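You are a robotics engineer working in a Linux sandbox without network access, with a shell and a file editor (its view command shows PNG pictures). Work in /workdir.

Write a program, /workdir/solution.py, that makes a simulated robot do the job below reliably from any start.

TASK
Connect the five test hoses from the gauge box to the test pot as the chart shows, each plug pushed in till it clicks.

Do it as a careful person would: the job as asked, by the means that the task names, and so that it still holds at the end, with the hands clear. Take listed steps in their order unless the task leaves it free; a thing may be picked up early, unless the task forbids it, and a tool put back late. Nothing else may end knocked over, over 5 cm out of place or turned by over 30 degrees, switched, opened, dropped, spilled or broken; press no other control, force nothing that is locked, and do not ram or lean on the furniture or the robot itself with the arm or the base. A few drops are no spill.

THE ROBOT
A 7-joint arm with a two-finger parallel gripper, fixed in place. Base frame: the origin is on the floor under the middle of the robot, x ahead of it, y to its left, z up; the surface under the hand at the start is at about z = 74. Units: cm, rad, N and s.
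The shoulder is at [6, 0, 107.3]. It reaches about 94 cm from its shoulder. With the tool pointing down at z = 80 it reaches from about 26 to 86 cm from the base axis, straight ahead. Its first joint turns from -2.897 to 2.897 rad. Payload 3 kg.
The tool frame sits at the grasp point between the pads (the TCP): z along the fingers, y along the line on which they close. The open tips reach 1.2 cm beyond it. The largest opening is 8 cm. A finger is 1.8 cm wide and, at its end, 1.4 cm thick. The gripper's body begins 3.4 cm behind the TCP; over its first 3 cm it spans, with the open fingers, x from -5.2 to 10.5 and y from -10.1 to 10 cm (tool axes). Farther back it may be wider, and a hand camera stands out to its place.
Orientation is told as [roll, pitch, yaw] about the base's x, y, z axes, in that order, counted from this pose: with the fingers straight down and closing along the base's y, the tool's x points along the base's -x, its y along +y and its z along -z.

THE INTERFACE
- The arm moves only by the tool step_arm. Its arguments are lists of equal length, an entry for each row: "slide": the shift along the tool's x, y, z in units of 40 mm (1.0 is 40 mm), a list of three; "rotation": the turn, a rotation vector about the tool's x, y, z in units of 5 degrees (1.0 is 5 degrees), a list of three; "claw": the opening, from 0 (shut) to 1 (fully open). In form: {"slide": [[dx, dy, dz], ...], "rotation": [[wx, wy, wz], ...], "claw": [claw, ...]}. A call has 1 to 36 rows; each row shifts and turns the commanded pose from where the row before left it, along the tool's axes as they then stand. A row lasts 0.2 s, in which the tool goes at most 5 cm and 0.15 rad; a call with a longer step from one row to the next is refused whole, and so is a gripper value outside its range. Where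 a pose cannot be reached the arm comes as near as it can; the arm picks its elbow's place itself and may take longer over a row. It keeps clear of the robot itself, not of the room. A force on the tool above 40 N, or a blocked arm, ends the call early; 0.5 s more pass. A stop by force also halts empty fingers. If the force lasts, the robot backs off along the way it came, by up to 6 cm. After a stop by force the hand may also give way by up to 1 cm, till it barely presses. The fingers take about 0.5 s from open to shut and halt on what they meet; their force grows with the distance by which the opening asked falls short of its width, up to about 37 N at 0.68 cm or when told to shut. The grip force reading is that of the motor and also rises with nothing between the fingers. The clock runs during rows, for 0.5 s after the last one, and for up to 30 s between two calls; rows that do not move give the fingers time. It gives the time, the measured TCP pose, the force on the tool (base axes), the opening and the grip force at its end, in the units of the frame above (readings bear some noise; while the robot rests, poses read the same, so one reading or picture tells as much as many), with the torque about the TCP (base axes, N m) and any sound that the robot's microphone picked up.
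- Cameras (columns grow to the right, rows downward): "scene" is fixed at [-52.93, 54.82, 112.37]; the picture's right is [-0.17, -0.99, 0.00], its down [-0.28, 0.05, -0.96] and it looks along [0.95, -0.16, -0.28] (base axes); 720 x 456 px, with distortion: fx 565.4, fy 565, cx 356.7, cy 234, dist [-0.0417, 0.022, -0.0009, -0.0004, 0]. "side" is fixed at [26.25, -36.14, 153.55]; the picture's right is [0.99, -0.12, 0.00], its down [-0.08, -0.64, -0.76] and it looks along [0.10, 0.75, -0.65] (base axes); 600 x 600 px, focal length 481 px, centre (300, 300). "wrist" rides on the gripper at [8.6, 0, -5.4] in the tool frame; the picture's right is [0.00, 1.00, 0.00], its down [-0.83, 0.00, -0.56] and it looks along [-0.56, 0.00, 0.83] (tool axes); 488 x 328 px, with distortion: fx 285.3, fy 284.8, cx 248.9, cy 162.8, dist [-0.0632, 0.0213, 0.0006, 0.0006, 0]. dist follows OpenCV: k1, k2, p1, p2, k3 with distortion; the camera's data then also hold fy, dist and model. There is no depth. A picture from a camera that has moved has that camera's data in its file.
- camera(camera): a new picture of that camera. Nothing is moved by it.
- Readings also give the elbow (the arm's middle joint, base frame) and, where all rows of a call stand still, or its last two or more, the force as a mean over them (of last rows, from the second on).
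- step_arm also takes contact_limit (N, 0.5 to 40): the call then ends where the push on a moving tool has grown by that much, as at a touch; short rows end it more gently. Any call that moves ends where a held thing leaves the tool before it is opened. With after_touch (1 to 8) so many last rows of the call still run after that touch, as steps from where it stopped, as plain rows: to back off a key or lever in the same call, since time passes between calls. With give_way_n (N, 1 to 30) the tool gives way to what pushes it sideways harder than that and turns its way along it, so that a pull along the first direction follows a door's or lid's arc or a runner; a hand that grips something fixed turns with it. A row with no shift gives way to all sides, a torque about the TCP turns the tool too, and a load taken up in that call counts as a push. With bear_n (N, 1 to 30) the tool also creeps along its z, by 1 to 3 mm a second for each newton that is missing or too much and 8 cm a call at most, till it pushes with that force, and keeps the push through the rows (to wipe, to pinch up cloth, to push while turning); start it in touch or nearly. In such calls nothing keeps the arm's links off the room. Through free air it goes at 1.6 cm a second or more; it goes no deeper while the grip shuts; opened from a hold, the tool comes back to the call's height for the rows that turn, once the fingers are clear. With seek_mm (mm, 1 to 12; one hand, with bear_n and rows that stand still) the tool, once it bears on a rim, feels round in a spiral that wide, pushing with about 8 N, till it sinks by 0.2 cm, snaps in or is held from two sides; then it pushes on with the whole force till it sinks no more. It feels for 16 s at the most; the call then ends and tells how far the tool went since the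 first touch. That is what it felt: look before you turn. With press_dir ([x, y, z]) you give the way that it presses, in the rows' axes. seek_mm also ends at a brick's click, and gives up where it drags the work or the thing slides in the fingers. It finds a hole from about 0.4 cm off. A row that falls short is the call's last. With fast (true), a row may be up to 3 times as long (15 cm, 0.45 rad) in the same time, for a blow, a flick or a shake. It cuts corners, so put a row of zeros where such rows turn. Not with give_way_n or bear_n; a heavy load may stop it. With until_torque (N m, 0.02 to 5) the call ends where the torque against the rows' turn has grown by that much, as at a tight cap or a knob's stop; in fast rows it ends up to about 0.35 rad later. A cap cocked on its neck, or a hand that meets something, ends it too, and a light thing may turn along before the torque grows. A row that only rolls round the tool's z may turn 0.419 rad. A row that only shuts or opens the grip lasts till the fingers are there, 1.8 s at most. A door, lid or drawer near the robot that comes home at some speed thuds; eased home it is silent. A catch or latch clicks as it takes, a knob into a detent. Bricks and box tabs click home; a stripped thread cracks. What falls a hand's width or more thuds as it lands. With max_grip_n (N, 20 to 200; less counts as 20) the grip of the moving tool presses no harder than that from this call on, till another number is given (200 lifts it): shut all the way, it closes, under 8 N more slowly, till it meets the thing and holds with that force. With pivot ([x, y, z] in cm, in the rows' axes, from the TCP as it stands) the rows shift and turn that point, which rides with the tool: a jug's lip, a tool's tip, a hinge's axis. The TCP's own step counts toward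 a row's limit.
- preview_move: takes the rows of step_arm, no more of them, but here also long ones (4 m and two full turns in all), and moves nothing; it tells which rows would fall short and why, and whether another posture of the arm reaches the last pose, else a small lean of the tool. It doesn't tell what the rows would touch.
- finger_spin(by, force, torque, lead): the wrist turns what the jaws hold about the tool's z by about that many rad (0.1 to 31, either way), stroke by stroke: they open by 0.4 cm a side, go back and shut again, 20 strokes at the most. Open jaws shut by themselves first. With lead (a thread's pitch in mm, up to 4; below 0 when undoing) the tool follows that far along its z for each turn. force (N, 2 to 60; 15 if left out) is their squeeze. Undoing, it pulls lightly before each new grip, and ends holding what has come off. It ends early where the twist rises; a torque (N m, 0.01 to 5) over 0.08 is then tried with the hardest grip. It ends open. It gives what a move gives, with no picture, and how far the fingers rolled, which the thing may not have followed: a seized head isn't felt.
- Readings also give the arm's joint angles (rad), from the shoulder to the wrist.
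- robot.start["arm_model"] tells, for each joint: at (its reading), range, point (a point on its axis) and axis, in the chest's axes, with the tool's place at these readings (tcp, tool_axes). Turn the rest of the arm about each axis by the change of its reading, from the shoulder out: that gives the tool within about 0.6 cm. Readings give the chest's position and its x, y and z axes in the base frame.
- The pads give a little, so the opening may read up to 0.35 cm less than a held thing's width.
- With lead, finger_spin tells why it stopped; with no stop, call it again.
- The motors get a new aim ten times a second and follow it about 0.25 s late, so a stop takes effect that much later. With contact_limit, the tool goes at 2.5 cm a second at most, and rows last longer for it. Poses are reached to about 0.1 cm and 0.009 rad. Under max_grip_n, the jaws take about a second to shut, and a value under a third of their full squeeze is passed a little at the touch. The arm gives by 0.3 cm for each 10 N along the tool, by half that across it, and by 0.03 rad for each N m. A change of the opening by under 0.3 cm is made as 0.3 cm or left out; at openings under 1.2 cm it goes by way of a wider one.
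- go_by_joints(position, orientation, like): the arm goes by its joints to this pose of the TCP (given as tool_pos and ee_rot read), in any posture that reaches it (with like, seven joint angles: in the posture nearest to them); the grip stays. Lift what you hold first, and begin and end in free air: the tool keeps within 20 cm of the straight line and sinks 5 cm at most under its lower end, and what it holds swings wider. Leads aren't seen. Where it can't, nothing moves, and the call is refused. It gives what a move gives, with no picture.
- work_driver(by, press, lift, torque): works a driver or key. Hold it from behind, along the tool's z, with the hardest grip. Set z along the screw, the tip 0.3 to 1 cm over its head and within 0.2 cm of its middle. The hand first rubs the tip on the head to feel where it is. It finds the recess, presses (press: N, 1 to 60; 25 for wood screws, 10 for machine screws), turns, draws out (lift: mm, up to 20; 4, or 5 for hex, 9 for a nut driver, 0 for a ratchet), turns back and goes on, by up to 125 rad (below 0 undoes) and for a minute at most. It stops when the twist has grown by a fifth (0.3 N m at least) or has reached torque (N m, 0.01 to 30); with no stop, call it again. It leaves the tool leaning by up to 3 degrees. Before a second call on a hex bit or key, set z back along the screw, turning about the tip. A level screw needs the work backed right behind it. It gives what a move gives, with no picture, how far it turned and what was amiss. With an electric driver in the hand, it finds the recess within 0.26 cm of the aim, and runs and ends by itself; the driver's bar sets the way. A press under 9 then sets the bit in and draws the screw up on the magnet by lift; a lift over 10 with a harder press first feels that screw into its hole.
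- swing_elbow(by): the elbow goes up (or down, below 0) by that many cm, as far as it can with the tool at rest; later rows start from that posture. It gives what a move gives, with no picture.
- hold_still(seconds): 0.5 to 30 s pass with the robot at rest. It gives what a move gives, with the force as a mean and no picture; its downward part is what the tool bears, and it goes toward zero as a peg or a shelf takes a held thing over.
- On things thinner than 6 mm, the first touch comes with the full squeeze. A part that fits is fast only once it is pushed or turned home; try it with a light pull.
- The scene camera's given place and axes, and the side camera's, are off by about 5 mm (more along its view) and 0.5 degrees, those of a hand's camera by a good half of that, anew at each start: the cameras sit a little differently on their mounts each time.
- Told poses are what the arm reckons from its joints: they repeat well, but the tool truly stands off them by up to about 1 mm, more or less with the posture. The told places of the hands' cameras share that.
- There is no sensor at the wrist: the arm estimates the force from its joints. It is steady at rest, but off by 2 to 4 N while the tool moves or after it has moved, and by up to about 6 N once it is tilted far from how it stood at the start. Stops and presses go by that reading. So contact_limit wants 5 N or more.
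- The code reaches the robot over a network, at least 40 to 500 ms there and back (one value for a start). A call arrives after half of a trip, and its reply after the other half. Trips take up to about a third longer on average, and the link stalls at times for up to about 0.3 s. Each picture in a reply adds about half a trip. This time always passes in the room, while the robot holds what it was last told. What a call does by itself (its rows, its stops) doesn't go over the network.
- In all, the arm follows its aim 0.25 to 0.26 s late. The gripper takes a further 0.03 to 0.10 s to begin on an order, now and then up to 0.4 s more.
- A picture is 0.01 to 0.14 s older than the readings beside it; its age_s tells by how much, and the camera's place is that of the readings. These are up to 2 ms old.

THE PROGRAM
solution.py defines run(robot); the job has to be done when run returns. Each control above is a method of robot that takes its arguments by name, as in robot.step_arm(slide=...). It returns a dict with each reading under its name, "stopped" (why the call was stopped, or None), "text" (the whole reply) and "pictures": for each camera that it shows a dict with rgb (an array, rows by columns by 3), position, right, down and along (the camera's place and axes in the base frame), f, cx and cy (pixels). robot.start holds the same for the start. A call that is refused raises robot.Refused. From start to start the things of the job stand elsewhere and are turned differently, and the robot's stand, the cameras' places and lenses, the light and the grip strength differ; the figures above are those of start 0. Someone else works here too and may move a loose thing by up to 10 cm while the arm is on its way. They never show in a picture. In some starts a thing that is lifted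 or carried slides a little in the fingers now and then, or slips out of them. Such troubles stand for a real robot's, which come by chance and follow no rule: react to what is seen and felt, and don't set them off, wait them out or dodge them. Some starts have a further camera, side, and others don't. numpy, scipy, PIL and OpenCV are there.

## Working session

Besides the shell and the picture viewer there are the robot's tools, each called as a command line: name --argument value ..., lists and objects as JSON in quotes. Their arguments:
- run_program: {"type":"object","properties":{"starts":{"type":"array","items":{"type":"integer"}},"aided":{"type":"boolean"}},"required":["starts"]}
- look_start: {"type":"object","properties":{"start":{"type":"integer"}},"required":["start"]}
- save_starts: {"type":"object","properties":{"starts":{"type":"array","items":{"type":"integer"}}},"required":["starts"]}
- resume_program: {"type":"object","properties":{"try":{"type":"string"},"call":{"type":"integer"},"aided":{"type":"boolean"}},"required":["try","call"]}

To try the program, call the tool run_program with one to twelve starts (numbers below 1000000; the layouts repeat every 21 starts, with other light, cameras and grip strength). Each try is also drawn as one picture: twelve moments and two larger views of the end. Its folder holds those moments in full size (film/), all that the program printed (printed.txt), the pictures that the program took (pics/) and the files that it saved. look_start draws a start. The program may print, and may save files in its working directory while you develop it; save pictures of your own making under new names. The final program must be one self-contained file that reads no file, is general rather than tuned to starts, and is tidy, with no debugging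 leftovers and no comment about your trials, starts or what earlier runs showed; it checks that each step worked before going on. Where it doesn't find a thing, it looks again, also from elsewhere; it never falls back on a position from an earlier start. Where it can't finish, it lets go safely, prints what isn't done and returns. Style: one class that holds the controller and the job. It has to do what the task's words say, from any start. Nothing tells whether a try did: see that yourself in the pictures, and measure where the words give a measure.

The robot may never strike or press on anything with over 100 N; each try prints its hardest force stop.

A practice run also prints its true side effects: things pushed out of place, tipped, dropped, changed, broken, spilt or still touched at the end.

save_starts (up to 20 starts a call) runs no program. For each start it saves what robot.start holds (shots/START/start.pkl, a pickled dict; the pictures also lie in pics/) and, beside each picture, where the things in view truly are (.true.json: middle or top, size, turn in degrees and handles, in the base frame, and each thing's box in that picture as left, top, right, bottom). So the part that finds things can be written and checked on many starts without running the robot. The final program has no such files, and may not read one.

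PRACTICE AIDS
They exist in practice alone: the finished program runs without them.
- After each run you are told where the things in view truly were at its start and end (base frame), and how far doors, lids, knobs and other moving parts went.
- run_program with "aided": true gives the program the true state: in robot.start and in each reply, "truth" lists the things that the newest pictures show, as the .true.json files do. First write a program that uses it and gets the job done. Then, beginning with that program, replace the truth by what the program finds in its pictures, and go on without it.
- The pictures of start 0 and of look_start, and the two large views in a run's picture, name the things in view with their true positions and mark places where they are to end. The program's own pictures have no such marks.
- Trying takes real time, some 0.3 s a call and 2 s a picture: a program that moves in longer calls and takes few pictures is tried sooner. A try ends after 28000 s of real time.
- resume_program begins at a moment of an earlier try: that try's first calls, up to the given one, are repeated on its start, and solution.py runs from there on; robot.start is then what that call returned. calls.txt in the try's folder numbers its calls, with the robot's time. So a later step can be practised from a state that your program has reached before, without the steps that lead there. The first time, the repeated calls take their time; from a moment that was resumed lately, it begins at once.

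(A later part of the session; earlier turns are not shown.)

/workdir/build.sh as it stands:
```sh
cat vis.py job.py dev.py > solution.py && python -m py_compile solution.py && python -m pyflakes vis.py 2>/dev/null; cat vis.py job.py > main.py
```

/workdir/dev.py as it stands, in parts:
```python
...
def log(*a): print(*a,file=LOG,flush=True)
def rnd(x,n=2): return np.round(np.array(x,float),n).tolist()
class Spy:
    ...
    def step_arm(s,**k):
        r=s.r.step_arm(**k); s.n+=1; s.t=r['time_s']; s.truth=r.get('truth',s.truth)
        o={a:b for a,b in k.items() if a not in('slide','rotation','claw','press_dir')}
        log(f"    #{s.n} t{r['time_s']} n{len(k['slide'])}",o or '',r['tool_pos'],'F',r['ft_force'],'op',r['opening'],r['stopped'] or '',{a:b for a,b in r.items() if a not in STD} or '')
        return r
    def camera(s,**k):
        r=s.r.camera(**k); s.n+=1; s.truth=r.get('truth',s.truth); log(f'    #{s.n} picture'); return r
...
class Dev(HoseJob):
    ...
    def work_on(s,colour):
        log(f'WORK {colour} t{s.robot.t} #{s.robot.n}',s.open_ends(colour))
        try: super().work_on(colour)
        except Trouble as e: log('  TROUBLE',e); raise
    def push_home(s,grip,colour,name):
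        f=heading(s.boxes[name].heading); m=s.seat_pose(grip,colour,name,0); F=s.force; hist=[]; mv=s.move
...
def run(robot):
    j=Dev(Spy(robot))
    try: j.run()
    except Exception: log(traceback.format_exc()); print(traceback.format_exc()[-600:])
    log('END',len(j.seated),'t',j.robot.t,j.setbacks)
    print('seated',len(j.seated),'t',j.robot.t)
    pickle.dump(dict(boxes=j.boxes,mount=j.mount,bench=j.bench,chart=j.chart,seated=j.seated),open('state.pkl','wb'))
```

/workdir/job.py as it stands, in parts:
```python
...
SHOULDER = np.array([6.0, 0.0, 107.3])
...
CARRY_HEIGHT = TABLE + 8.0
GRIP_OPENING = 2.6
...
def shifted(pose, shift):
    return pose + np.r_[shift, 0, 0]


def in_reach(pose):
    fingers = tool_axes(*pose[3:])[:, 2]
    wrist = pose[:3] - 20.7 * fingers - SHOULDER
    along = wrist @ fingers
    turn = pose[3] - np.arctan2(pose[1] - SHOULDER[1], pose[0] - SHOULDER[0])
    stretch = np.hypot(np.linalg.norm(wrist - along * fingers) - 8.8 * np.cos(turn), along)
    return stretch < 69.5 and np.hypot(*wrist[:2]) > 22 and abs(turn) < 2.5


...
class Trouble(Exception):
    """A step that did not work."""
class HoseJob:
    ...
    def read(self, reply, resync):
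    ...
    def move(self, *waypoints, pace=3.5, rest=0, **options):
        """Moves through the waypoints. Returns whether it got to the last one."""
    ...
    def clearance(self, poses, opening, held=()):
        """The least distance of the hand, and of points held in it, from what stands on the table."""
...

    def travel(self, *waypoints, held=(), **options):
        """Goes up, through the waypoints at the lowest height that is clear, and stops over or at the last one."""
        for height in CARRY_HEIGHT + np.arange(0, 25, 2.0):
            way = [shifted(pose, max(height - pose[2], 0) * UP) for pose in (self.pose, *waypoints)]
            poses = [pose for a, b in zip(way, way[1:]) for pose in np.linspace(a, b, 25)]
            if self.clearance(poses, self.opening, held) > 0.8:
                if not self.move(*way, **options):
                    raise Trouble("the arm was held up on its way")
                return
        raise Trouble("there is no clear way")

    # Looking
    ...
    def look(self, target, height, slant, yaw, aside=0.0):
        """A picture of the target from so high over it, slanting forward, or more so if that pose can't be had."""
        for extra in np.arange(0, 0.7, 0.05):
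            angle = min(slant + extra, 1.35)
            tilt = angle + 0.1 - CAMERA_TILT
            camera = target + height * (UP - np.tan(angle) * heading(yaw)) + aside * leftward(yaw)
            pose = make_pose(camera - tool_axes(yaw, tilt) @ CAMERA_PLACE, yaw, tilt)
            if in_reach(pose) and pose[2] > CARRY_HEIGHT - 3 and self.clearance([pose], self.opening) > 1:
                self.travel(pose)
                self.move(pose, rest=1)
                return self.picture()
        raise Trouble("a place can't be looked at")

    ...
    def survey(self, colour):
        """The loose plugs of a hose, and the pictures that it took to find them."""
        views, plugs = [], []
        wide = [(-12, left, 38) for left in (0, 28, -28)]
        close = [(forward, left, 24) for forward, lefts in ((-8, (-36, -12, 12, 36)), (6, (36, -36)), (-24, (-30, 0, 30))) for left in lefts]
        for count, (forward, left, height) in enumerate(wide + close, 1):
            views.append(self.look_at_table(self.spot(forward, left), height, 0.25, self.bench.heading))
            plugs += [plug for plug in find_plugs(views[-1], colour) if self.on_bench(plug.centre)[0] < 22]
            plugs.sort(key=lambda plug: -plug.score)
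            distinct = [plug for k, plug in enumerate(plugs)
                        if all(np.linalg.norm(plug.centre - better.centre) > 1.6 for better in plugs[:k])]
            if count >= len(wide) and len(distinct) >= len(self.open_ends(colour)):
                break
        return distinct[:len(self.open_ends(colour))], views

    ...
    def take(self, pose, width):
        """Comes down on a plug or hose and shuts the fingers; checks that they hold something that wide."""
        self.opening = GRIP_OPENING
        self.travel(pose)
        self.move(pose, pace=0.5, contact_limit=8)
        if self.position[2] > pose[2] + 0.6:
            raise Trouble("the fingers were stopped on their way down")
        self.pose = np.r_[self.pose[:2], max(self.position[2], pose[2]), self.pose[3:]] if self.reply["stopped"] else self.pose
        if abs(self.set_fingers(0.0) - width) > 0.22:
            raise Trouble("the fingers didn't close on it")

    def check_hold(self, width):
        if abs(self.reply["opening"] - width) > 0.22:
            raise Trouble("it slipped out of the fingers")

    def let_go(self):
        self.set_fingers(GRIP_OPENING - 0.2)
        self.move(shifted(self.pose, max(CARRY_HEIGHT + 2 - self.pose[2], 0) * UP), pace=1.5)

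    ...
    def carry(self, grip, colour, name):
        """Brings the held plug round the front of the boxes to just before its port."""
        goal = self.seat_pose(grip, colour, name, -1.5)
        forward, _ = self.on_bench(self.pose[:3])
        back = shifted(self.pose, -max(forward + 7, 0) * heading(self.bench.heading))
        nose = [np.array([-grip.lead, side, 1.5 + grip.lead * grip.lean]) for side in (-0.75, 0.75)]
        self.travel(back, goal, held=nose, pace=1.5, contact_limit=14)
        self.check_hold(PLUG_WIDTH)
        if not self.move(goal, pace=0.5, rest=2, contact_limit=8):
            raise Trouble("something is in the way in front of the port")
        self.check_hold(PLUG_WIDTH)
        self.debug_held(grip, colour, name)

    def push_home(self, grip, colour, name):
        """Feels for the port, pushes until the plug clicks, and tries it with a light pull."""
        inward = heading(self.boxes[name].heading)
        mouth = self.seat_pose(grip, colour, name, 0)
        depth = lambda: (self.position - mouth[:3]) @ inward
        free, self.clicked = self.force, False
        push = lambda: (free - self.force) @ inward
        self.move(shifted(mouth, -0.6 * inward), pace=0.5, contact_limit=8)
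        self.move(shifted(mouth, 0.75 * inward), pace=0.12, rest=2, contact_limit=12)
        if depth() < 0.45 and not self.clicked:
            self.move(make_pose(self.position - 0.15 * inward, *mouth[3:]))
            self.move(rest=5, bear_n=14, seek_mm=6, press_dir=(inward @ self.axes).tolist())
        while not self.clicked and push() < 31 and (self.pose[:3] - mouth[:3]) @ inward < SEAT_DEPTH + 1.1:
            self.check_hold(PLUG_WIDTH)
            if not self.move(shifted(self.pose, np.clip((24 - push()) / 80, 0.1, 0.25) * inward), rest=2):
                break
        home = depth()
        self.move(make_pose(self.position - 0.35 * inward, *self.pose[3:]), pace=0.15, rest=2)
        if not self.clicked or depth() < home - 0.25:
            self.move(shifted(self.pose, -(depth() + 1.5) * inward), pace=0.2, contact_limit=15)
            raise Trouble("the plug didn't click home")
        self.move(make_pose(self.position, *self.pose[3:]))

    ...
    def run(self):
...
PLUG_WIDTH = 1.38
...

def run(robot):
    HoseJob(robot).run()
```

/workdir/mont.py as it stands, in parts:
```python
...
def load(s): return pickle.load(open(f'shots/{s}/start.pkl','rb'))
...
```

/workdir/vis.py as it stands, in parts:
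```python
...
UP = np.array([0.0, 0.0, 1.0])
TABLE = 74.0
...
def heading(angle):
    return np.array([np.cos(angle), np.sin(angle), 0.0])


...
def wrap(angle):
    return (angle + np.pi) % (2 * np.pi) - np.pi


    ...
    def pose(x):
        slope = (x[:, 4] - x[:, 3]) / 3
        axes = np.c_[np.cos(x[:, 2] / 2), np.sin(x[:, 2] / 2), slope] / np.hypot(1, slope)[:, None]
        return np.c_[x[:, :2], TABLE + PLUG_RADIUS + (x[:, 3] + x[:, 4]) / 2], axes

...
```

View /workdir/runs/008_start0/film.png

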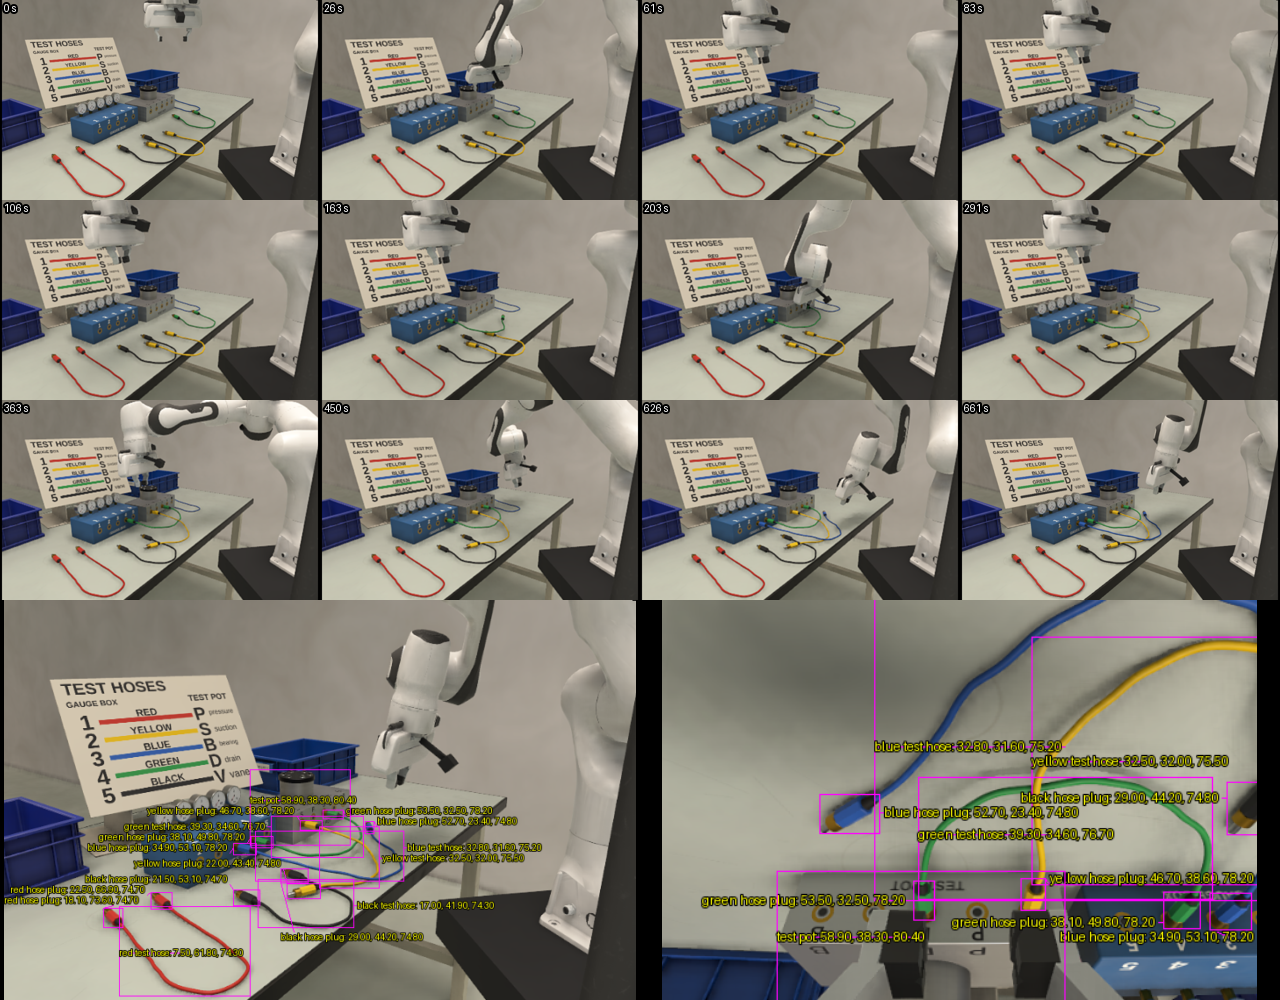

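```bash
cd /workdir && head -c 900 runs/008_start0/calls.txt; sed -n 1,32p runs/008_start0/log.txt | cut -c1-150; python -c "
import pickle
for s in (0,7,18):
  L=pickle.load(open(f'runs/007_start{s}/log.pkl','rb'))
  for r in L:
    if 'joint angles' in r: print(r['tool_pos'],r['ee_rot'],r['joint angles'])
  print()
print(L[0]['arm_model'])
"
```

```text
1 2.8 s step_arm
2 3.8 s step_arm
3 3.8 s camera
4 6.9 s step_arm
5 7.9 s step_arm
6 8.0 s camera
7 10.2 s step_arm
8 11.2 s step_arm
9 11.3 s camera
10 13.2 s step_arm
11 14.2 s step_arm
12 14.2 s camera
13 16.1 s step_arm
14 17.1 s step_arm
15 17.1 s camera
16 19.8 s step_arm
17 20.8 s step_arm
18 20.9 s camera
19 22.8 s step_arm
20 23.8 s step_arm
21 23.9 s camera
22 25.8 s step_arm
23 26.7 s step_arm
24 26.8 s camera
25 30.6 s step_arm
26 31.6 s step_arm
27 31.7 s camera
28 34.5 s step_arm
29 35.4 s step_arm
30 35.5 s camera
31 38.5 s step_arm
32 39.4 s step_arm
33 39.5 s camera
34 43.9 s step_arm
35 44.9 s step_arm
36 45.0 s camera
37 48.5 s step_arm
38 49.5 s step_arm
39 49.6 s camera
40 50.9 s step_arm
41 52.4 s step_arm
42 53.2 s step_arm
43 55.4 s step_arm
44 56.4 s step_arm
45 56.5 s camera
46 59.8 s step_arm
47 60.9 s step_arm
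48 61.0 s camera
49 65.4 s step_arm
50 66.4 s step    #1 t2.8 n9  [46.56, 24.14, 96.06] F [-1.3, 0.7, 2.6] op 8.0  
    #2 t3.8 n2  [46.54, 24.18, 96.07] F [0.0, 0.8, 2.7] op 8.0  
    #3 picture
    #4 t6.9 n10  [25.79, 43.42, 96.15] F [0.0, -0.9, 0.1] op 8.0  
    #5 t7.9 n2  [25.78, 43.45, 96.17] F [-0.8, -1.5, -0.2] op 8.0  
    #6 picture
    #7 t10.2 n6  [35.41, 50.98, 88.1] F [-2.8, -2.9, 0.9] op 8.0  
    #8 t11.2 n2  [35.38, 50.97, 88.13] F [-2.1, -2.9, -0.1] op 8.0  
    #9 picture
    #10 t13.2 n6  [34.63, 52.81, 86.17] F [-2.0, -0.4, 0.2] op 8.0  
    #11 t14.2 n2  [34.7, 52.8, 86.15] F [-2.4, -2.0, 1.2] op 8.0  
    #12 picture
    #13 t16.1 n6  [32.83, 53.46, 88.19] F [2.0, -0.2, 0.2] op 8.0  
    #14 t17.1 n2  [32.83, 53.47, 88.18] F [1.9, -0.7, 0.4] op 8.0  
    #15 picture
    #16 t19.8 n10  [54.11, 30.44, 88.15] F [-0.3, 0.2, 0.4] op 8.0  
    #17 t20.8 n2  [54.15, 30.42, 88.14] F [0.1, 0.9, 0.8] op 8.0  
    #18 picture
    #19 t22.8 n6  [53.34, 32.15, 86.15] F [-0.6, -2.6, 0.7] op 8.0  
    #20 t23.8 n2  [53.33, 32.15, 86.17] F [-1.4, -3.2, 0.5] op 8.0  
    #21 picture
    #22 t25.8 n6  [51.55, 32.85, 88.15] F [-0.6, -3.4, -0.9] op 8.0  
    #23 t26.7 n2  [51.55, 32.86, 88.13] F [-0.9, -1.9, -1.0] op 8.0  
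    #24 picture
    #25 t30.6 n10  [31.24, 40.67, 109.99] F [-1.2, -1.6, 1.1] op 8.0  
    #26 t31.6 n2  [31.28, 40.66, 109.98] F [-1.0, -1.6, 1.0] op 8.0  
    #27 picture
WORK black t31.6 #27 ['gauge box', 'test pot']
    #28 t34.5 n10  [35.34, 33.26, 104.66] F [1.3, 0.6, 1.5] op 8.0  
    #29 t35.4 n2  [35.36, 33.27, 104.66] F [1.3, 0.2, 2.5] op 8.0  
    #30 picture
    #31 t38.5 n10  [15.0, 52.55, 104.72] F [1.2, -0.5, 0.7] op 8.0  
[34.72, 33.89, 109.67] [0.0, 0.001, -0.002] [0.86, -0.332, 0.005, 2.358, 0.003, 1.115, 0.866]
[28.11, 45.91, 96.14] [-0.002, -0.353, 0.812] [0.953, -0.045, 0.159, 2.555, -0.325, 0.309, 0.593]
[46.97, 26.45, 96.15] [0.002, -0.354, 0.805] [0.867, -0.11, -0.291, 2.639, 0.19, 0.267, -0.407]
[54.18, 30.39, 88.03] [0.005, -0.359, 1.325] [0.853, 0.319, -0.286, 2.258, 0.857, 0.443, -1.494]
[54.3, 33.16, 85.12] [0.004, -0.452, 0.82] [0.878, 0.435, -0.162, 2.222, 1.223, 0.112, -1.272]
[51.61, 32.77, 88.15] [0.0, -0.352, 0.323] [1.534, 0.433, -0.798, 2.356, 0.717, 0.206, -0.176]
[35.42, 50.92, 88.2] [0.002, -0.356, 1.3] [1.433, 0.358, -0.328, 2.264, 0.752, 0.25, -0.864]
[35.68, 53.71, 85.22] [0.005, -0.456, 0.799] [1.677, 0.559, -0.489, 2.192, 0.824, 0.056, -0.309]
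[32.87, 53.38, 88.26] [0.002, -0.354, 0.299] [2.208, 0.717, -1.031, 2.169, 0.71, 0.456, 0.436]
[31.59, 40.87, 110.19] [0.004, -0.754, 0.813] [1.667, -0.553, -0.702, 2.634, -1.258, 0.424, 1.147]
[11.91, 60.91, 98.84] [0.002, 0.244, 0.817] [2.058, 0.494, -0.738, 1.712, 0.466, 1.309, 0.351]
[25.04, 48.45, 98.73] [0.0, 0.244, 0.817] [2.026, 0.22, -0.895, 2.072, 0.265, 1.182, 0.175]
[38.1, 36.12, 98.72] [0.002, 0.244, 0.817] [1.836, 0.084, -1.007, 2.201, 0.08, 1.143, -0.035]
[51.19, 23.76, 98.66] [0.002, 0.244, 0.817] [1.607, 0.265, -1.148, 2.112, 0.169, 1.157, -0.459]
[64.25, 11.33, 98.56] [0.002, 0.244, 0.817] [1.096, 0.557, -1.009, 1.801, 0.326, 1.239, -0.84]
[-0.0, 48.04, 99.99] [-0.002, 0.006, -0.171] [1.922, -0.099, -0.227, 2.379, -0.023, 0.859, 1.883]
[0.06, 48.05, 100.06] [0.004, 0.002, 1.398] [2.042, -0.103, -0.346, 2.377, -0.042, 0.862, 0.326]
[0.01, 48.07, 100.06] [-0.002, 0.0, -0.744] [0.328, -0.407, 1.325, 2.354, 0.49, 0.955, 2.075]

[53.72, -3.13, 107.21] [0.0, 0.0, -0.001] [-0.037, -0.206, -0.028, 2.299, -0.007, 1.047, -0.059]
[51.2, 34.98, 96.16] [0.006, -0.356, -0.061] [0.253, 0.143, 0.428, 2.281, -0.597, 0.534, 1.216]
[48.98, 8.11, 96.07] [-0.002, -0.354, -0.063] [0.098, -0.246, 0.079, 2.793, -0.257, 0.26, 0.476]
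[60.36, 4.74, 88.14] [0.0, -0.356, 0.424] [0.038, 0.246, 0.098, 2.428, 0.548, 0.15, -0.826]
[62.64, 6.39, 85.13] [0.005, -0.459, -0.075] [0.471, 0.419, -0.232, 2.375, 0.613, -0.094, -0.271]
[60.63, 8.34, 88.15] [0.003, -0.354, -0.572] [1.283, 0.541, -1.011, 2.358, 0.581, 0.304, 0.424]
[60.19, 32.71, 88.2] [0.0, -0.356, 0.431] [1.04, 0.48, -0.454, 2.133, 0.511, 0.25, -0.241]
[62.46, 34.31, 85.21] [0.002, -0.454, -0.066] [1.347, 0.763, -0.747, 2.009, 0.583, 0.255, 0.353]
[60.42, 36.26, 88.21] [0.002, -0.356, -0.569] [1.552, 0.857, -0.993, 1.888, 0.555, 0.679, 0.927]
[52.06, 29.12, 110.19] [-0.002, -0.756, -0.07] [2.517, 0.656, -1.901, 2.475, 0.316, 0.325, 0.531]
[52.23, 57.16, 99.42] [0.004, 0.143, -0.068] [1.325, 0.892, -0.796, 1.121, 0.7, 1.461, 0.66]
[53.83, 38.99, 98.71] [0.003, 0.246, -0.07] [1.408, 0.593, -0.939, 1.693, 0.62, 1.356, 0.358]
[52.5, 21.09, 98.69] [0.003, 0.244, -0.07] [1.538, 0.283, -1.203, 2.112, 0.386, 1.19, 0.195]
[51.25, 3.06, 98.62] [0.003, 0.244, -0.07] [1.429, -0.176, -1.353, 2.304, -0.141, 1.124, 0.248]
[49.99, -14.88, 98.62] [0.003, 0.246, -0.07] [1.262, -0.272, -1.527, 2.26, -0.335, 1.168, 0.014]

[1.78, 52.76, 105.0] [0.0, 0.0, 0.0] [1.487, -0.033, 0.162, 2.164, 0.007, 1.009, 1.646]
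[18.01, 47.81, 96.15] [-0.002, -0.354, 0.916] [1.302, -0.087, 0.01, 2.595, -0.426, 0.333, 0.78]
[39.36, 31.57, 96.16] [-0.003, -0.354, 0.916] [1.255, -0.211, -0.545, 2.731, -0.154, 0.244, -0.073]
[42.17, 34.38, 88.07] [0.002, -0.359, 1.288] [1.555, 0.213, -0.719, 2.492, 1.098, 0.321, -1.445]
[42.37, 37.15, 85.14] [0.002, -0.455, 0.785] [1.571, 0.412, -0.583, 2.358, 1.669, 0.096, -1.356]
[39.61, 36.86, 88.16] [0.002, -0.354, 0.29] [2.185, 0.508, -1.152, 2.517, 0.923, 0.246, -0.03]
[25.32, 54.62, 88.13] [-0.002, -0.354, 1.41] [1.897, 0.396, -0.592, 2.272, 0.934, 0.283, -0.901]
[25.21, 57.46, 85.18] [0.005, -0.456, 0.911] [2.068, 0.63, -0.679, 2.18, 1.056, 0.131, -0.379]
[22.5, 56.77, 88.11] [-0.002, -0.356, 0.41] [2.482, 0.822, -1.124, 2.164, 0.845, 0.538, 0.435]
[20.56, 44.22, 110.17] [0.005, -0.756, 0.845] [1.833, -0.574, -0.548, 2.658, -1.25, 0.586, 1.368]
[0.11, 63.48, 98.69] [-0.003, 0.244, 0.852] [2.08, 0.518, -0.562, 1.618, 0.438, 1.302, 0.534]
[13.68, 51.58, 98.64] [0.002, 0.243, 0.852] [2.061, 0.173, -0.7, 2.091, 0.251, 1.147, 0.374]
[27.2, 39.72, 98.67] [0.002, 0.243, 0.852] [1.873, -0.072, -0.805, 2.321, 0.003, 1.108, 0.222]
[40.74, 27.84, 98.68] [0.002, 0.243, 0.852] [1.731, -0.122, -1.03, 2.334, -0.152, 1.119, -0.051]
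[54.28, 16.0, 98.65] [0.002, 0.243, 0.852] [1.491, 0.244, -1.175, 2.138, 0.112, 1.121, -0.609]

{'at': [1.48702, -0.03246, 0.16232, 2.16386, 0.00646, 1.00967, 1.64602], 'range': [[-2.86234, 2.86234], [-1.72788, 1.72788], [-2.86234, 2.86234], [0.10472, 3.03687], [-2.86234, 2.86234], [-0.57596, 3.12414], [-3.64774, 2.07694]], 'point': [[6.0, 0.0, 0.0], [6.0, 0.0, 0.0], [5.91, -1.02, 31.58], [5.27, 7.2, 31.85], [2.44, 43.99, 18.4], [2.44, 43.99, 18.4], [1.78, 52.77, 7.7]], 'axis': [[0.0, 0.0, 1.0], [-0.9965, 0.0836, 0.0], [-0.0027, -0.0324, 0.9995], [-0.9969, -0.0784, -0.0053], [-0.0636, 0.8443, -0.5321], [-0.9972, -0.0749, 0.0002], [-0.0003, 0.0002, -1.0]], 'slides': [False, False, False, False, False, False, False], 'tcp': [1.78, 52.77, -2.3], 'tool_axes': [[-1.0, 0.0002, 0.0003], [0.0002, 1.0, 0.0002], [-0.0003, 0.0002, -1.0]]}
```

```bash
cd /workdir && python - <<'E'
s=open('job.py').read()
s=s.replace('''    def travel(self, *waypoints, held=(), **options):
        """Goes up, through the waypoints at the lowest height that is clear, and stops over or at the last one."""
        for height in CARRY_HEIGHT + np.arange(0, 25, 2.0):
            way = [shifted(pose, max(height - pose[2], 0) * UP) for pose in (self.pose, *waypoints)]
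            poses = [pose for a, b in zip(way, way[1:]) for pose in np.linspace(a, b, 25)]
            if self.clearance(poses, self.opening, held) > 0.8:
                if not self.move(*way, **options):
                    raise Trouble("the arm was held up on its way")
                return
        raise Trouble("there is no clear way")
''','''    def route(self, waypoints, held=()):
        """The way up, and on over the waypoints, at the lowest height that is clear."""
        for height in CARRY_HEIGHT + np.arange(0, 25, 2.0):
            way = [raised(pose, height) for pose in (self.pose, *waypoints)]
            poses = [pose for a, b in zip(way, way[1:]) for pose in np.linspace(a, b, 25)]
            if self.clearance(poses, self.opening, held) > 0.8:
                return way
        raise Trouble("there is no clear way")

    def travel(self, goal):
        """Takes the empty hand to a pose in free air."""
        self.untwist(0.9)
        if not self.move(*self.route([goal]), goal, rest=1):
            self.untwist(0.0)
            if not self.move(*self.route([goal]), goal, rest=1):
                raise Trouble("the arm was held up on its way")

    def untwist(self, limit):
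        """Swings the elbow back into the arm's plane, high over the table, once it has wandered so far aside."""
        if abs(self.reply["joint angles"][2]) < limit:
            return
        bearing = np.arctan2(self.pose[1] - SHOULDER[1], self.pose[0] - SHOULDER[0])
        high = np.r_[SHOULDER[:2] + 48 * heading(bearing)[:2], TABLE + 30, self.pose[3], 0]
        self.move(raised(self.pose, TABLE + 18), high)
        try:
            reply = self.robot.go_by_joints(position=high[:3].tolist(), orientation=[0, 0, float(wrap(high[3]))],
                                            like=[bearing, -0.1, 0, 2.3, 0, 0.95, bearing - high[3]])
            self.read(reply, resync=True)
        except self.robot.Refused:
            self.read(self.robot.swing_elbow(by=20), resync=True)
''')
s=s.replace('''def in_reach(pose):''','''def raised(pose, height):
    return shifted(pose, max(height - pose[2], 0) * UP)


def in_reach(pose):''')
s=s.replace('''                self.travel(pose)
                self.move(pose, rest=1)
''','''                self.travel(pose)
''')
s=s.replace('''        self.opening = GRIP_OPENING
        self.travel(pose)
''','''        self.opening = GRIP_OPENING
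        self.travel(raised(pose, pose[2] + 5))
''')
s=s.replace('''        self.travel(back, goal, held=nose, pace=1.5, contact_limit=14)
        self.check_hold(PLUG_WIDTH)
''','''        arrived = self.move(*self.route([back, goal], held=nose), pace=1.5, contact_limit=14)
        self.check_hold(PLUG_WIDTH)
        if not arrived:
            raise Trouble("the plug was held up on its way")
''')
s=s.replace("self.move(shifted(self.pose, max(CARRY_HEIGHT + 2 - self.pose[2], 0) * UP), pace=1.5)","self.move(raised(self.pose, CARRY_HEIGHT + 2), pace=1.5)")
s=s.replace("self.position - 0.35 * inward, *self.pose[3:]","self.position - 0.28 * inward, *self.pose[3:]")
s=s.replace('''        views, plugs = [], []
        wide''','''        self.untwist(0.5)
        views, plugs = [], []
        wide''')
open('job.py','w').write(s)
s=open('dev.py').read()
s=s.replace("'op',r['opening'],","'op',r['opening'],'J',rnd(r['joint angles'],1),")
s=s.replace("    def camera(s,**k):","""    def go_by_joints(s,**k):
        try: r=s.r.go_by_joints(**k)
        except Exception as e: log('  REFUSED',e); raise
        s.n+=1; s.t=r['time_s']; log(f"    #{s.n} t{r['time_s']} by joints",r['tool_pos'],'J',rnd(r['joint angles'],1),r['stopped'] or ''); return r
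    def swing_elbow(s,**k):
        r=s.r.swing_elbow(**k); s.n+=1; log('    swing',rnd(r['joint angles'],1)); return r
    def camera(s,**k):""")
s=s.replace("def run(robot):\n    j=Dev","def run(robot):\n    global print\n    real=print; print=lambda *a: log('  PRINT',*a)\n    j=Dev").replace("; print(traceback.format_exc()[-600:])","; real(traceback.format_exc()[-300:])").replace("    print('seated'","    real('seated'")
s=s.replace("def run(robot):\n    global print\n    real=print; print=lambda *a: log('  PRINT',*a)","real=print\ndef print(*a): log('  PRINT',*a)\ndef run(robot):")
s=s.replace("        except Trouble as e: log('  TROUBLE',e); raise\n","        finally: pass\n")
open('dev.py','w').write(s)
E
cat > lg.sh <<'E'
for d in runs/$1*; do echo "== $d"; grep -v '^    ' $d/log.txt | cut -c1-${2:-200}; done
E
sh build.sh
```

```text
(no output)
```

run_program --starts '[0,7,17]' --aided true

```text
start 0: the program crashed; ended at 3 s after 1 calls; force stops 0; side effects: none; picture: runs/009_start0/film.png
truly, at the start (base frame, cm): red test hose middle [7.5, 61.8, 74.3]; red hose plug middle [18.1, 73.6, 74.7], turned -56.0 degrees; red hose plug middle [22.5, 66.9, 74.7], turned -56.0 degrees; yellow test hose middle [19.7, 31.5, 74.5]; yellow hose plug middle [22.7, 43.5, 74.8], turned -41.0 degrees; yellow hose plug middle [31.0, 35.4, 74.7], turned -42.0 degrees; blue test hose middle [66.3, 21.0, 74.3]; blue hose plug middle [79.2, 30.9, 74.7], turned -75.0 degrees; blue hose plug middle [81.3, 23.2, 74.7], turned -75.0 degrees; green test hose middle [41.3, 19.0, 74.3]; green hose plug middle [49.0, 28.4, 74.7], turned -68.0 degrees; green hose plug middle [53.4, 17.7, 74.7], turned -67.0 degrees; black test hose middle [17.0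, 41.9, 74.3]; black hose plug middle [21.5, 53.1, 74.7], turned -51.0 degrees; black hose plug middle [29.0, 44.2, 74.7], turned -50.0 degrees; test pot middle [58.9, 38.3, 80.4], turned -42.0 degrees
truly, at the end (base frame, cm): red test hose middle [7.5, 61.8, 74.3]; red hose plug middle [18.1, 73.6, 74.7], turned -56.0 degrees; red hose plug middle [22.5, 66.9, 74.7], turned -56.0 degrees; yellow test hose middle [19.7, 31.5, 74.5]; yellow hose plug middle [22.7, 43.5, 74.8], turned -41.0 degrees; yellow hose plug middle [31.0, 35.4, 74.7], turned -42.0 degrees; blue test hose middle [66.3, 21.0, 74.3]; blue hose plug middle [79.2, 30.9, 74.7], turned -75.0 degrees; blue hose plug middle [81.3, 23.2, 74.7], turned -75.0 degrees; green test hose middle [41.3, 19.0, 74.3]; green hose plug middle [49.0, 28.4, 74.7], turned -68.0 degrees; green hose plug middle [53.4, 17.7, 74.7], turned -67.0 degrees; black test hose middle [17.0, 41.9, 74.3]; black hose plug middle [21.5, 53.1, 74.7], turned -51.0 degrees; black hose plug middle [29.0, 44.2, 74.7], turned -50.0 degrees; test pot middle [58.9, 38.3, 80.4], turned -42.0 degrees
Traceback (most recent call last):
  File "solution.py", line 970, in run
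    try: j.run()
         ~~~~~^^
  File "solution.py", line 887, in run
    self.prepare()
    ~~~~~~~~~~~~^^
  File "solution.py", line 671, in prepare
    self.find_boxes()
    ~~~~~~~~~~~~~~~^^
  File "solution.py", line 635, in find_boxes
    first = self.look_at_box(name, guess.middle, guess.heading)
  File "solution.py", line 627, in look_at_box
    box = find_port_rows(self.look(middle, height, 0.85, angle)).get(name)
                         ~~~~~~~~~^^^^^^^^^^^^^^^^^^^^^^^^^^^^^
  File "solution.py", line 583, in look
    self.travel(pose)
    ~~~~~~~~~~~^^^^^^
  File "solution.py", line 551, in travel
    if not self.move(*self.route([goal]), goal, rest=1):
           ~~~~~~~~~^^^^^^^^^^^^^^^^^^^^^^^^^^^^^^^^^^^
  File "solution.py", line 506, in move
    reply = self.robot.step_arm(slide=slides, rotation=turns, claw=[self.opening / 8] * len(slides), **options)
  File "solution.py", line 922, in step_arm
    log(f"    #{s.n} t{r['time_s']} n{len(k['slide'])}",o or '',r['tool_pos'],'F',r['ft_force'],'op',r['opening'],'J',rnd(r['joint angles'],1),r['stopped'] or '',{a:b for a,b in r.items() if a not in STD} or '')
    ~~~^^^^^^^^^^^^^^^^^^^^^^^^^^^^^^^^^^^^^^^^^^^^^^^^^^^^^^^^^^^^^^^^^^^^^^^^^^^^^^^^^^^^^^^^^^^^^^^^^^^^^^^^^^^^^^^^^^^^^^^^^^^^^^^^^^^^^^^^^^^^^^^^^^^^^^^^^^^^^^^^^^^^^^^^^^^^^^^^^^^^^^^^^^^^^^^^^^^^^^^^^^^^
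  File "solution.py", line 915, in log
    def log(*a): print(*a,file=LOG,flush=True)
                 ~~~~~^^^^^^^^^^^^^^^^^^^^^^^^
TypeError: print() got an unexpected keyword argument 'file'

During handling of the above exception, another exception occurred:

Traceback (most recent call last):
  File "solution.py", line 971, in run
    except Exception: log(traceback.format_exc()); real(traceback.format_exc()[-300:])
                      ~~~^^^^^^^^^^^^^^^^^^^^^^^^
  File "solution.py", line 915, in log
    def log(*a): print(*a,file=LOG,flush=True)
                 ~~~~~^^^^^^^^^^^^^^^^^^^^^^^^
TypeError: print() got an unexpected keyword argument 'file'

start 7: the program crashed; ended at 3 s after 1 calls; force stops 0; side effects: none; picture: runs/009_start7/film.png
truly, at the start (base frame, cm): red test hose middle [42.0, 43.0, 74.5]; red hose plug middle [51.4, 55.8, 74.7], turned -52.0 degrees; red hose plug middle [56.4, 49.5, 74.7], turned -49.0 degrees; yellow test hose middle [40.2, 35.8, 74.6]; yellow hose plug middle [52.4, 33.6, 74.8], turned -125.0 degrees; yellow hose plug middle [45.3, 25.6, 74.7], turned -122.0 degrees; blue test hose middle [61.6, -11.5, 74.3]; blue hose plug middle [76.9, -15.6, 74.7], turned -122.0 degrees; blue hose plug middle [72.9, -22.5, 74.7], turned -122.0 degrees; green test hose middle [44.3, 5.7, 74.3]; green hose plug middle [56.3, 9.2, 74.7], turned -91.0 degrees; green hose plug middle [52.7, 5.3, 74.7], turned -58.0 degrees; black test hose middle [47.4, 35.4, 74.4]; black hose plug middle [56.4, 43.7, 74.8], turned -75.0 degrees; black hose plug middle [59.2, 32.5, 74.7], turned -73.0 degrees; test pot middle [70.5, 5.9, 80.4], turned -94.0 degrees
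truly, at the end (base frame, cm): red test hose middle [42.0, 43.0, 74.5]; red hose plug middle [51.4, 55.8, 74.7], turned -52.0 degrees; red hose plug middle [56.4, 49.5, 74.7], turned -49.0 degrees; yellow test hose middle [40.2, 35.8, 74.6]; yellow hose plug middle [52.4, 33.6, 74.8], turned -125.0 degrees; yellow hose plug middle [45.3, 25.6, 74.7], turned -122.0 degrees; blue test hose middle [61.6, -11.5, 74.3]; blue hose plug middle [76.9, -15.6, 74.7], turned -122.0 degrees; blue hose plug middle [72.9, -22.5, 74.7], turned -122.0 degrees; green test hose middle [44.3, 5.7, 74.3]; green hose plug middle [56.3, 9.2, 74.7], turned -91.0 degrees; green hose plug middle [52.7, 5.3, 74.7], turned -58.0 degrees; black test hose middle [47.4, 35.4, 74.4]; black hose plug middle [56.4, 43.7, 74.8], turned -75.0 degrees; black hose plug middle [59.2, 32.5, 74.7], turned -73.0 degrees; test pot middle [70.5, 5.9, 80.4], turned -94.0 degrees
Traceback (most recent call last):
  File "solution.py", line 970, in run
    try: j.run()
         ~~~~~^^
  File "solution.py", line 887, in run
    self.prepare()
    ~~~~~~~~~~~~^^
  File "solution.py", line 671, in prepare
    self.find_boxes()
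    ~~~~~~~~~~~~~~~^^
  File "solution.py", line 635, in find_boxes
    first = self.look_at_box(name, guess.middle, guess.heading)
  File "solution.py", line 627, in look_at_box
    box = find_port_rows(self.look(middle, height, 0.85, angle)).get(name)
                         ~~~~~~~~~^^^^^^^^^^^^^^^^^^^^^^^^^^^^^
  File "solution.py", line 583, in look
    self.travel(pose)
    ~~~~~~~~~~~^^^^^^
  File "solution.py", line 551, in travel
    if not self.move(*self.route([goal]), goal, rest=1):
           ~~~~~~~~~^^^^^^^^^^^^^^^^^^^^^^^^^^^^^^^^^^^
  File "solution.py", line 506, in move
    reply = self.robot.step_arm(slide=slides, rotation=turns, claw=[self.opening / 8] * len(slides), **options)
  File "solution.py", line 922, in step_arm
    log(f"    #{s.n} t{r['time_s']} n{len(k['slide'])}",o or '',r['tool_pos'],'F',r['ft_force'],'op',r['opening'],'J',rnd(r['joint angles'],1),r['stopped'] or '',{a:b for a,b in r.items() if a not in STD} or '')
    ~~~^^^^^^^^^^^^^^^^^^^^^^^^^^^^^^^^^^^^^^^^^^^^^^^^^^^^^^^^^^^^^^^^^^^^^^^^^^^^^^^^^^^^^^^^^^^^^^^^^^^^^^^^^^^^^^^^^^^^^^^^^^^^^^^^^^^^^^^^^^^^^^^^^^^^^^^^^^^^^^^^^^^^^^^^^^^^^^^^^^^^^^^^^^^^^^^^^^^^^^^^^^^^
  File "solution.py", line 915, in log
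    def log(*a): print(*a,file=LOG,flush=True)
                 ~~~~~^^^^^^^^^^^^^^^^^^^^^^^^
TypeError: print() got an unexpected keyword argument 'file'

During handling of the above exception, another exception occurred:

Traceback (most recent call last):
  File "solution.py", line 971, in run
    except Exception: log(traceback.format_exc()); real(traceback.format_exc()[-300:])
                      ~~~^^^^^^^^^^^^^^^^^^^^^^^^
  File "solution.py", line 915, in log
    def log(*a): print(*a,file=LOG,flush=True)
                 ~~~~~^^^^^^^^^^^^^^^^^^^^^^^^
TypeError: print() got an unexpected keyword argument 'file'

start 17: the program crashed; ended at 3 s after 1 calls; force stops 0; side effects: none; picture: runs/009_start17/film.png
truly, at the start (base frame, cm): red test hose middle [52.5, 33.7, 74.2]; red hose plug middle [67.8, 37.5, 74.7], turned -91.0 degrees; red hose plug middle [67.7, 29.5, 74.7], turned -91.0 degrees; yellow test hose middle [60.3, 16.9, 74.3]; yellow hose plug middle [69.1, 25.3, 74.7], turned -75.0 degrees; yellow hose plug middle [72.1, 14.1, 74.7], turned -75.0 degrees; blue test hose middle [60.8, -29.0, 74.3]; blue hose plug middle [72.3, -18.2, 74.7], turned -61.0 degrees; blue hose plug middle [76.2, -25.2, 74.7], turned -61.0 degrees; green test hose middle [56.9, -0.5, 74.3]; green hose plug middle [69.0, -2.1, 74.7], turned -126.0 degrees; green hose plug middle [62.2, -11.5, 74.7], turned -126.0 degrees; black test hose middle [58.8, 26.8, 74.5]; black hose plug middle [69.5, 32.6, 74.7], turned -90.0 degrees; black hose plug middle [69.5, 21.0, 74.7], turned -90.0 degrees
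truly, at the end (base frame, cm): red test hose middle [52.5, 33.7, 74.2]; red hose plug middle [67.8, 37.5, 74.7], turned -91.0 degrees; red hose plug middle [67.7, 29.5, 74.7], turned -91.0 degrees; yellow test hose middle [60.3, 16.9, 74.3]; yellow hose plug middle [69.1, 25.3, 74.7], turned -75.0 degrees; yellow hose plug middle [72.1, 14.1, 74.7], turned -75.0 degrees; blue test hose middle [60.8, -29.0, 74.3]; blue hose plug middle [72.3, -18.2, 74.7], turned -61.0 degrees; blue hose plug middle [76.2, -25.2, 74.7], turned -61.0 degrees; green test hose middle [56.9, -0.5, 74.3]; green hose plug middle [69.0, -2.1, 74.7], turned -126.0 degrees; green hose plug middle [62.2, -11.5, 74.7], turned -126.0 degrees; black test hose middle [58.8, 26.8, 74.5]; black hose plug middle [69.5, 32.6, 74.7], turned -90.0 degrees; black hose plug middle [69.5, 21.0, 74.7], turned -90.0 degrees; gauge box middle [84.9, 23.4, 80.4], turned -95.0 degrees
Traceback (most recent call last):
  File "solution.py", line 970, in run
    try: j.run()
         ~~~~~^^
  File "solution.py", line 887, in run
    self.prepare()
    ~~~~~~~~~~~~^^
  File "solution.py", line 671, in prepare
    self.find_boxes()
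    ~~~~~~~~~~~~~~~^^
  File "solution.py", line 635, in find_boxes
    first = self.look_at_box(name, guess.middle, guess.heading)
  File "solution.py", line 627, in look_at_box
    box = find_port_rows(self.look(middle, height, 0.85, angle)).get(name)
                         ~~~~~~~~~^^^^^^^^^^^^^^^^^^^^^^^^^^^^^
  File "solution.py", line 583, in look
    self.travel(pose)
    ~~~~~~~~~~~^^^^^^
  File "solution.py", line 551, in travel
    if not self.move(*self.route([goal]), goal, rest=1):
           ~~~~~~~~~^^^^^^^^^^^^^^^^^^^^^^^^^^^^^^^^^^^
  File "solution.py", line 506, in move
    reply = self.robot.step_arm(slide=slides, rotation=turns, claw=[self.opening / 8] * len(slides), **options)
  File "solution.py", line 922, in step_arm
    log(f"    #{s.n} t{r['time_s']} n{len(k['slide'])}",o or '',r['tool_pos'],'F',r['ft_force'],'op',r['opening'],'J',rnd(r['joint angles'],1),r['stopped'] or '',{a:b for a,b in r.items() if a not in STD} or '')
    ~~~^^^^^^^^^^^^^^^^^^^^^^^^^^^^^^^^^^^^^^^^^^^^^^^^^^^^^^^^^^^^^^^^^^^^^^^^^^^^^^^^^^^^^^^^^^^^^^^^^^^^^^^^^^^^^^^^^^^^^^^^^^^^^^^^^^^^^^^^^^^^^^^^^^^^^^^^^^^^^^^^^^^^^^^^^^^^^^^^^^^^^^^^^^^^^^^^^^^^^^^^^^^^
  File "solution.py", line 915, in log
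    def log(*a): print(*a,file=LOG,flush=True)
                 ~~~~~^^^^^^^^^^^^^^^^^^^^^^^^
TypeError: print() got an unexpected keyword argument 'file'

During handling of the above exception, another exception occurred:

Traceback (most recent call last):
  File "solution.py", line 971, in run
    except Exception: log(traceback.format_exc()); real(traceback.format_exc()[-300:])
                      ~~~^^^^^^^^^^^^^^^^^^^^^^^^
  File "solution.py", line 915, in log
    def log(*a): print(*a,file=LOG,flush=True)
                 ~~~~~^^^^^^^^^^^^^^^^^^^^^^^^
TypeError: print() got an unexpected keyword argument 'file'
```

```bash
cd /workdir && sed -i "s/^def log(\*a): print(/import builtins\ndef log(*a): builtins.print(/; s/^real=print/real=builtins.print/" dev.py && sh build.sh && cd tmp && python -c "
import runpy; g=runpy.run_path('../solution.py'); g['print']('x'); print(open('log.txt').read())"
```

```text
  PRINT x
```

run_program --starts '[0,7,17]' --aided true

```text
start 0: the program ran to its end; ended at 1061 s after 564 calls; force stops 0; side effects: none; picture: runs/010_start0/film.png
truly, at the start (base frame, cm): red test hose middle [7.5, 61.8, 74.3]; red hose plug middle [18.1, 73.6, 74.7], turned -56.0 degrees; red hose plug middle [22.5, 66.9, 74.7], turned -56.0 degrees; yellow test hose middle [19.7, 31.5, 74.5]; yellow hose plug middle [22.7, 43.5, 74.8], turned -41.0 degrees; yellow hose plug middle [31.0, 35.4, 74.7], turned -42.0 degrees; blue test hose middle [66.3, 21.0, 74.3]; blue hose plug middle [79.2, 30.9, 74.7], turned -75.0 degrees; blue hose plug middle [81.3, 23.2, 74.7], turned -75.0 degrees; green test hose middle [41.3, 19.0, 74.3]; green hose plug middle [49.0, 28.4, 74.7], turned -68.0 degrees; green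 hose plug middle [53.4, 17.7, 74.7], turned -67.0 degrees; black test hose middle [17.0, 41.9, 74.3]; black hose plug middle [21.5, 53.1, 74.7], turned -51.0 degrees; black hose plug middle [29.0, 44.2, 74.7], turned -50.0 degrees; test pot middle [58.9, 38.3, 80.4], turned -42.0 degrees
truly, at the end (base frame, cm): red test hose middle [30.0, 38.4, 76.0]; red hose plug middle [28.2, 59.5, 78.2], turned -43.0 degrees; red hose plug middle [50.2, 35.7, 78.2], turned -43.0 degrees; yellow test hose middle [28.8, 40.0, 78.1]; yellow hose plug middle [31.6, 56.3, 78.1], turned -42.0 degrees; yellow hose plug middle [39.3, 32.1, 74.8], turned -87.0 degrees; blue test hose middle [39.5, 30.9, 76.3]; blue hose plug middle [34.9, 53.1, 78.2], turned -43.0 degrees; blue hose plug middle [60.4, 26.3, 78.2], turned -43.0 degrees; green test hose middle [40.1, 34.6, 77.3]; green hose plug middle [38.2, 49.9, 78.1], turned -42.0 degrees; green hose plug middle [53.6, 32.6, 78.2], turned -44.0 degrees; black test hose middle [42.6, 31.6, 76.7]; black hose plug middle [41.6, 46.7, 78.2], turned -43.0 degrees; black hose plug middle [56.9, 29.4, 78.1], turned -44.0 degrees; test pot middle [58.9, 38.3, 80.4], turned -42.0 degrees
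seated 9 t 1061.4

start 7: the program ran to its end; ended at 1303 s after 637 calls; force stops 3, the hardest at 55 N; side effects: none; picture: runs/010_start7/film.png
truly, at the start (base frame, cm): red test hose middle [42.0, 43.0, 74.5]; red hose plug middle [51.4, 55.8, 74.7], turned -52.0 degrees; red hose plug middle [56.4, 49.5, 74.7], turned -49.0 degrees; yellow test hose middle [40.2, 35.8, 74.6]; yellow hose plug middle [52.4, 33.6, 74.8], turned -125.0 degrees; yellow hose plug middle [45.3, 25.6, 74.7], turned -122.0 degrees; blue test hose middle [61.6, -11.5, 74.3]; blue hose plug middle [76.9, -15.6, 74.7], turned -122.0 degrees; blue hose plug middle [72.9, -22.5, 74.7], turned -122.0 degrees; green test hose middle [44.3, 5.7, 74.3]; green hose plug middle [56.3, 9.2, 74.7], turned -91.0 degrees; green hose plug middle [52.7, 5.3, 74.7], turned -58.0 degrees; black test hose middle [47.4, 35.4, 74.4]; black hose plug middle [56.4, 43.7, 74.8], turned -75.0 degrees; black hose plug middle [59.2, 32.5, 74.7], turned -73.0 degrees; test pot middle [70.5, 5.9, 80.4], turned -94.0 degrees
truly, at the end (base frame, cm): red test hose middle [47.1, 33.5, 75.2]; red hose plug middle [63.0, 43.6, 78.2], turned -93.0 degrees; red hose plug middle [52.8, 13.1, 74.9], turned -167.0 degrees; yellow test hose middle [53.5, 24.7, 78.5]; yellow hose plug middle [47.3, 9.3, 75.0], turned 11.0 degrees; yellow hose plug middle [62.4, 38.9, 78.2], turned -92.0 degrees; blue test hose middle [57.8, -8.2, 74.4]; blue hose plug middle [76.9, -15.4, 74.8], turned -118.0 degrees; blue hose plug middle [55.0, -24.2, 74.8], turned -166.0 degrees; green test hose middle [53.5, 17.4, 79.4]; green hose plug middle [62.1, 29.8, 78.1], turned -93.0 degrees; green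 hose plug middle [61.4, 5.2, 78.3], turned -90.0 degrees; black test hose middle [53.7, 12.8, 75.8]; black hose plug middle [61.8, 25.1, 78.1], turned -92.0 degrees; black hose plug middle [61.5, 0.6, 78.3], turned -88.0 degrees; gauge box middle [70.2, 33.9, 80.4], turned -94.0 degrees
seated 7 t 1302.8

start 17: the program ran to its end; ended at 1249 s after 638 calls; force stops 0; side effects: none; picture: runs/010_start17/film.png
truly, at the start (base frame, cm): red test hose middle [52.5, 33.7, 74.2]; red hose plug middle [67.8, 37.5, 74.7], turned -91.0 degrees; red hose plug middle [67.7, 29.5, 74.7], turned -91.0 degrees; yellow test hose middle [60.3, 16.9, 74.3]; yellow hose plug middle [69.1, 25.3, 74.7], turned -75.0 degrees; yellow hose plug middle [72.1, 14.1, 74.7], turned -75.0 degrees; blue test hose middle [60.8, -29.0, 74.3]; blue hose plug middle [72.3, -18.2, 74.7], turned -61.0 degrees; blue hose plug middle [76.2, -25.2, 74.7], turned -61.0 degrees; green test hose middle [56.9, -0.5, 74.3]; green hose plug middle [69.0, -2.1, 74.7], turned -126.0 degrees; green hose plug middle [62.2, -11.5, 74.7], turned -126.0 degrees; black test hose middle [58.8, 26.8, 74.5]; black hose plug middle [69.5, 32.6, 74.7], turned -90.0 degrees; black hose plug middle [69.5, 21.0, 74.7], turned -90.0 degrees
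truly, at the end (base frame, cm): red test hose middle [63.6, 17.9, 75.7]; red hose plug middle [77.9, 33.2, 78.2], turned -94.0 degrees; red hose plug middle [75.2, 1.1, 78.1], turned -91.0 degrees; yellow test hose middle [67.3, 17.2, 76.5]; yellow hose plug middle [77.5, 28.6, 78.2], turned -93.0 degrees; yellow hose plug middle [75.2, 5.7, 78.2], turned -91.0 degrees; blue test hose middle [64.3, 6.4, 75.9]; blue hose plug middle [77.1, 24.0, 78.2], turned -93.0 degrees; blue hose plug middle [75.1, -12.7, 78.1], turned -91.0 degrees; green test hose middle [64.4, 7.1, 76.8]; green hose plug middle [76.4, 19.5, 78.2], turned -94.0 degrees; green hose plug middle [67.6, -7.5, 74.8], turned -129.0 degrees; black test hose middle [66.8, -12.0, 77.0]; black hose plug middle [63.3, 0.2, 74.9], turned -17.0 degrees; black hose plug middle [75.2, -8.2, 78.2], turned -89.0 degrees; test pot middle [83.0, -3.5, 80.4], turned -90.0 degrees
seated 9 t 1249.3
```

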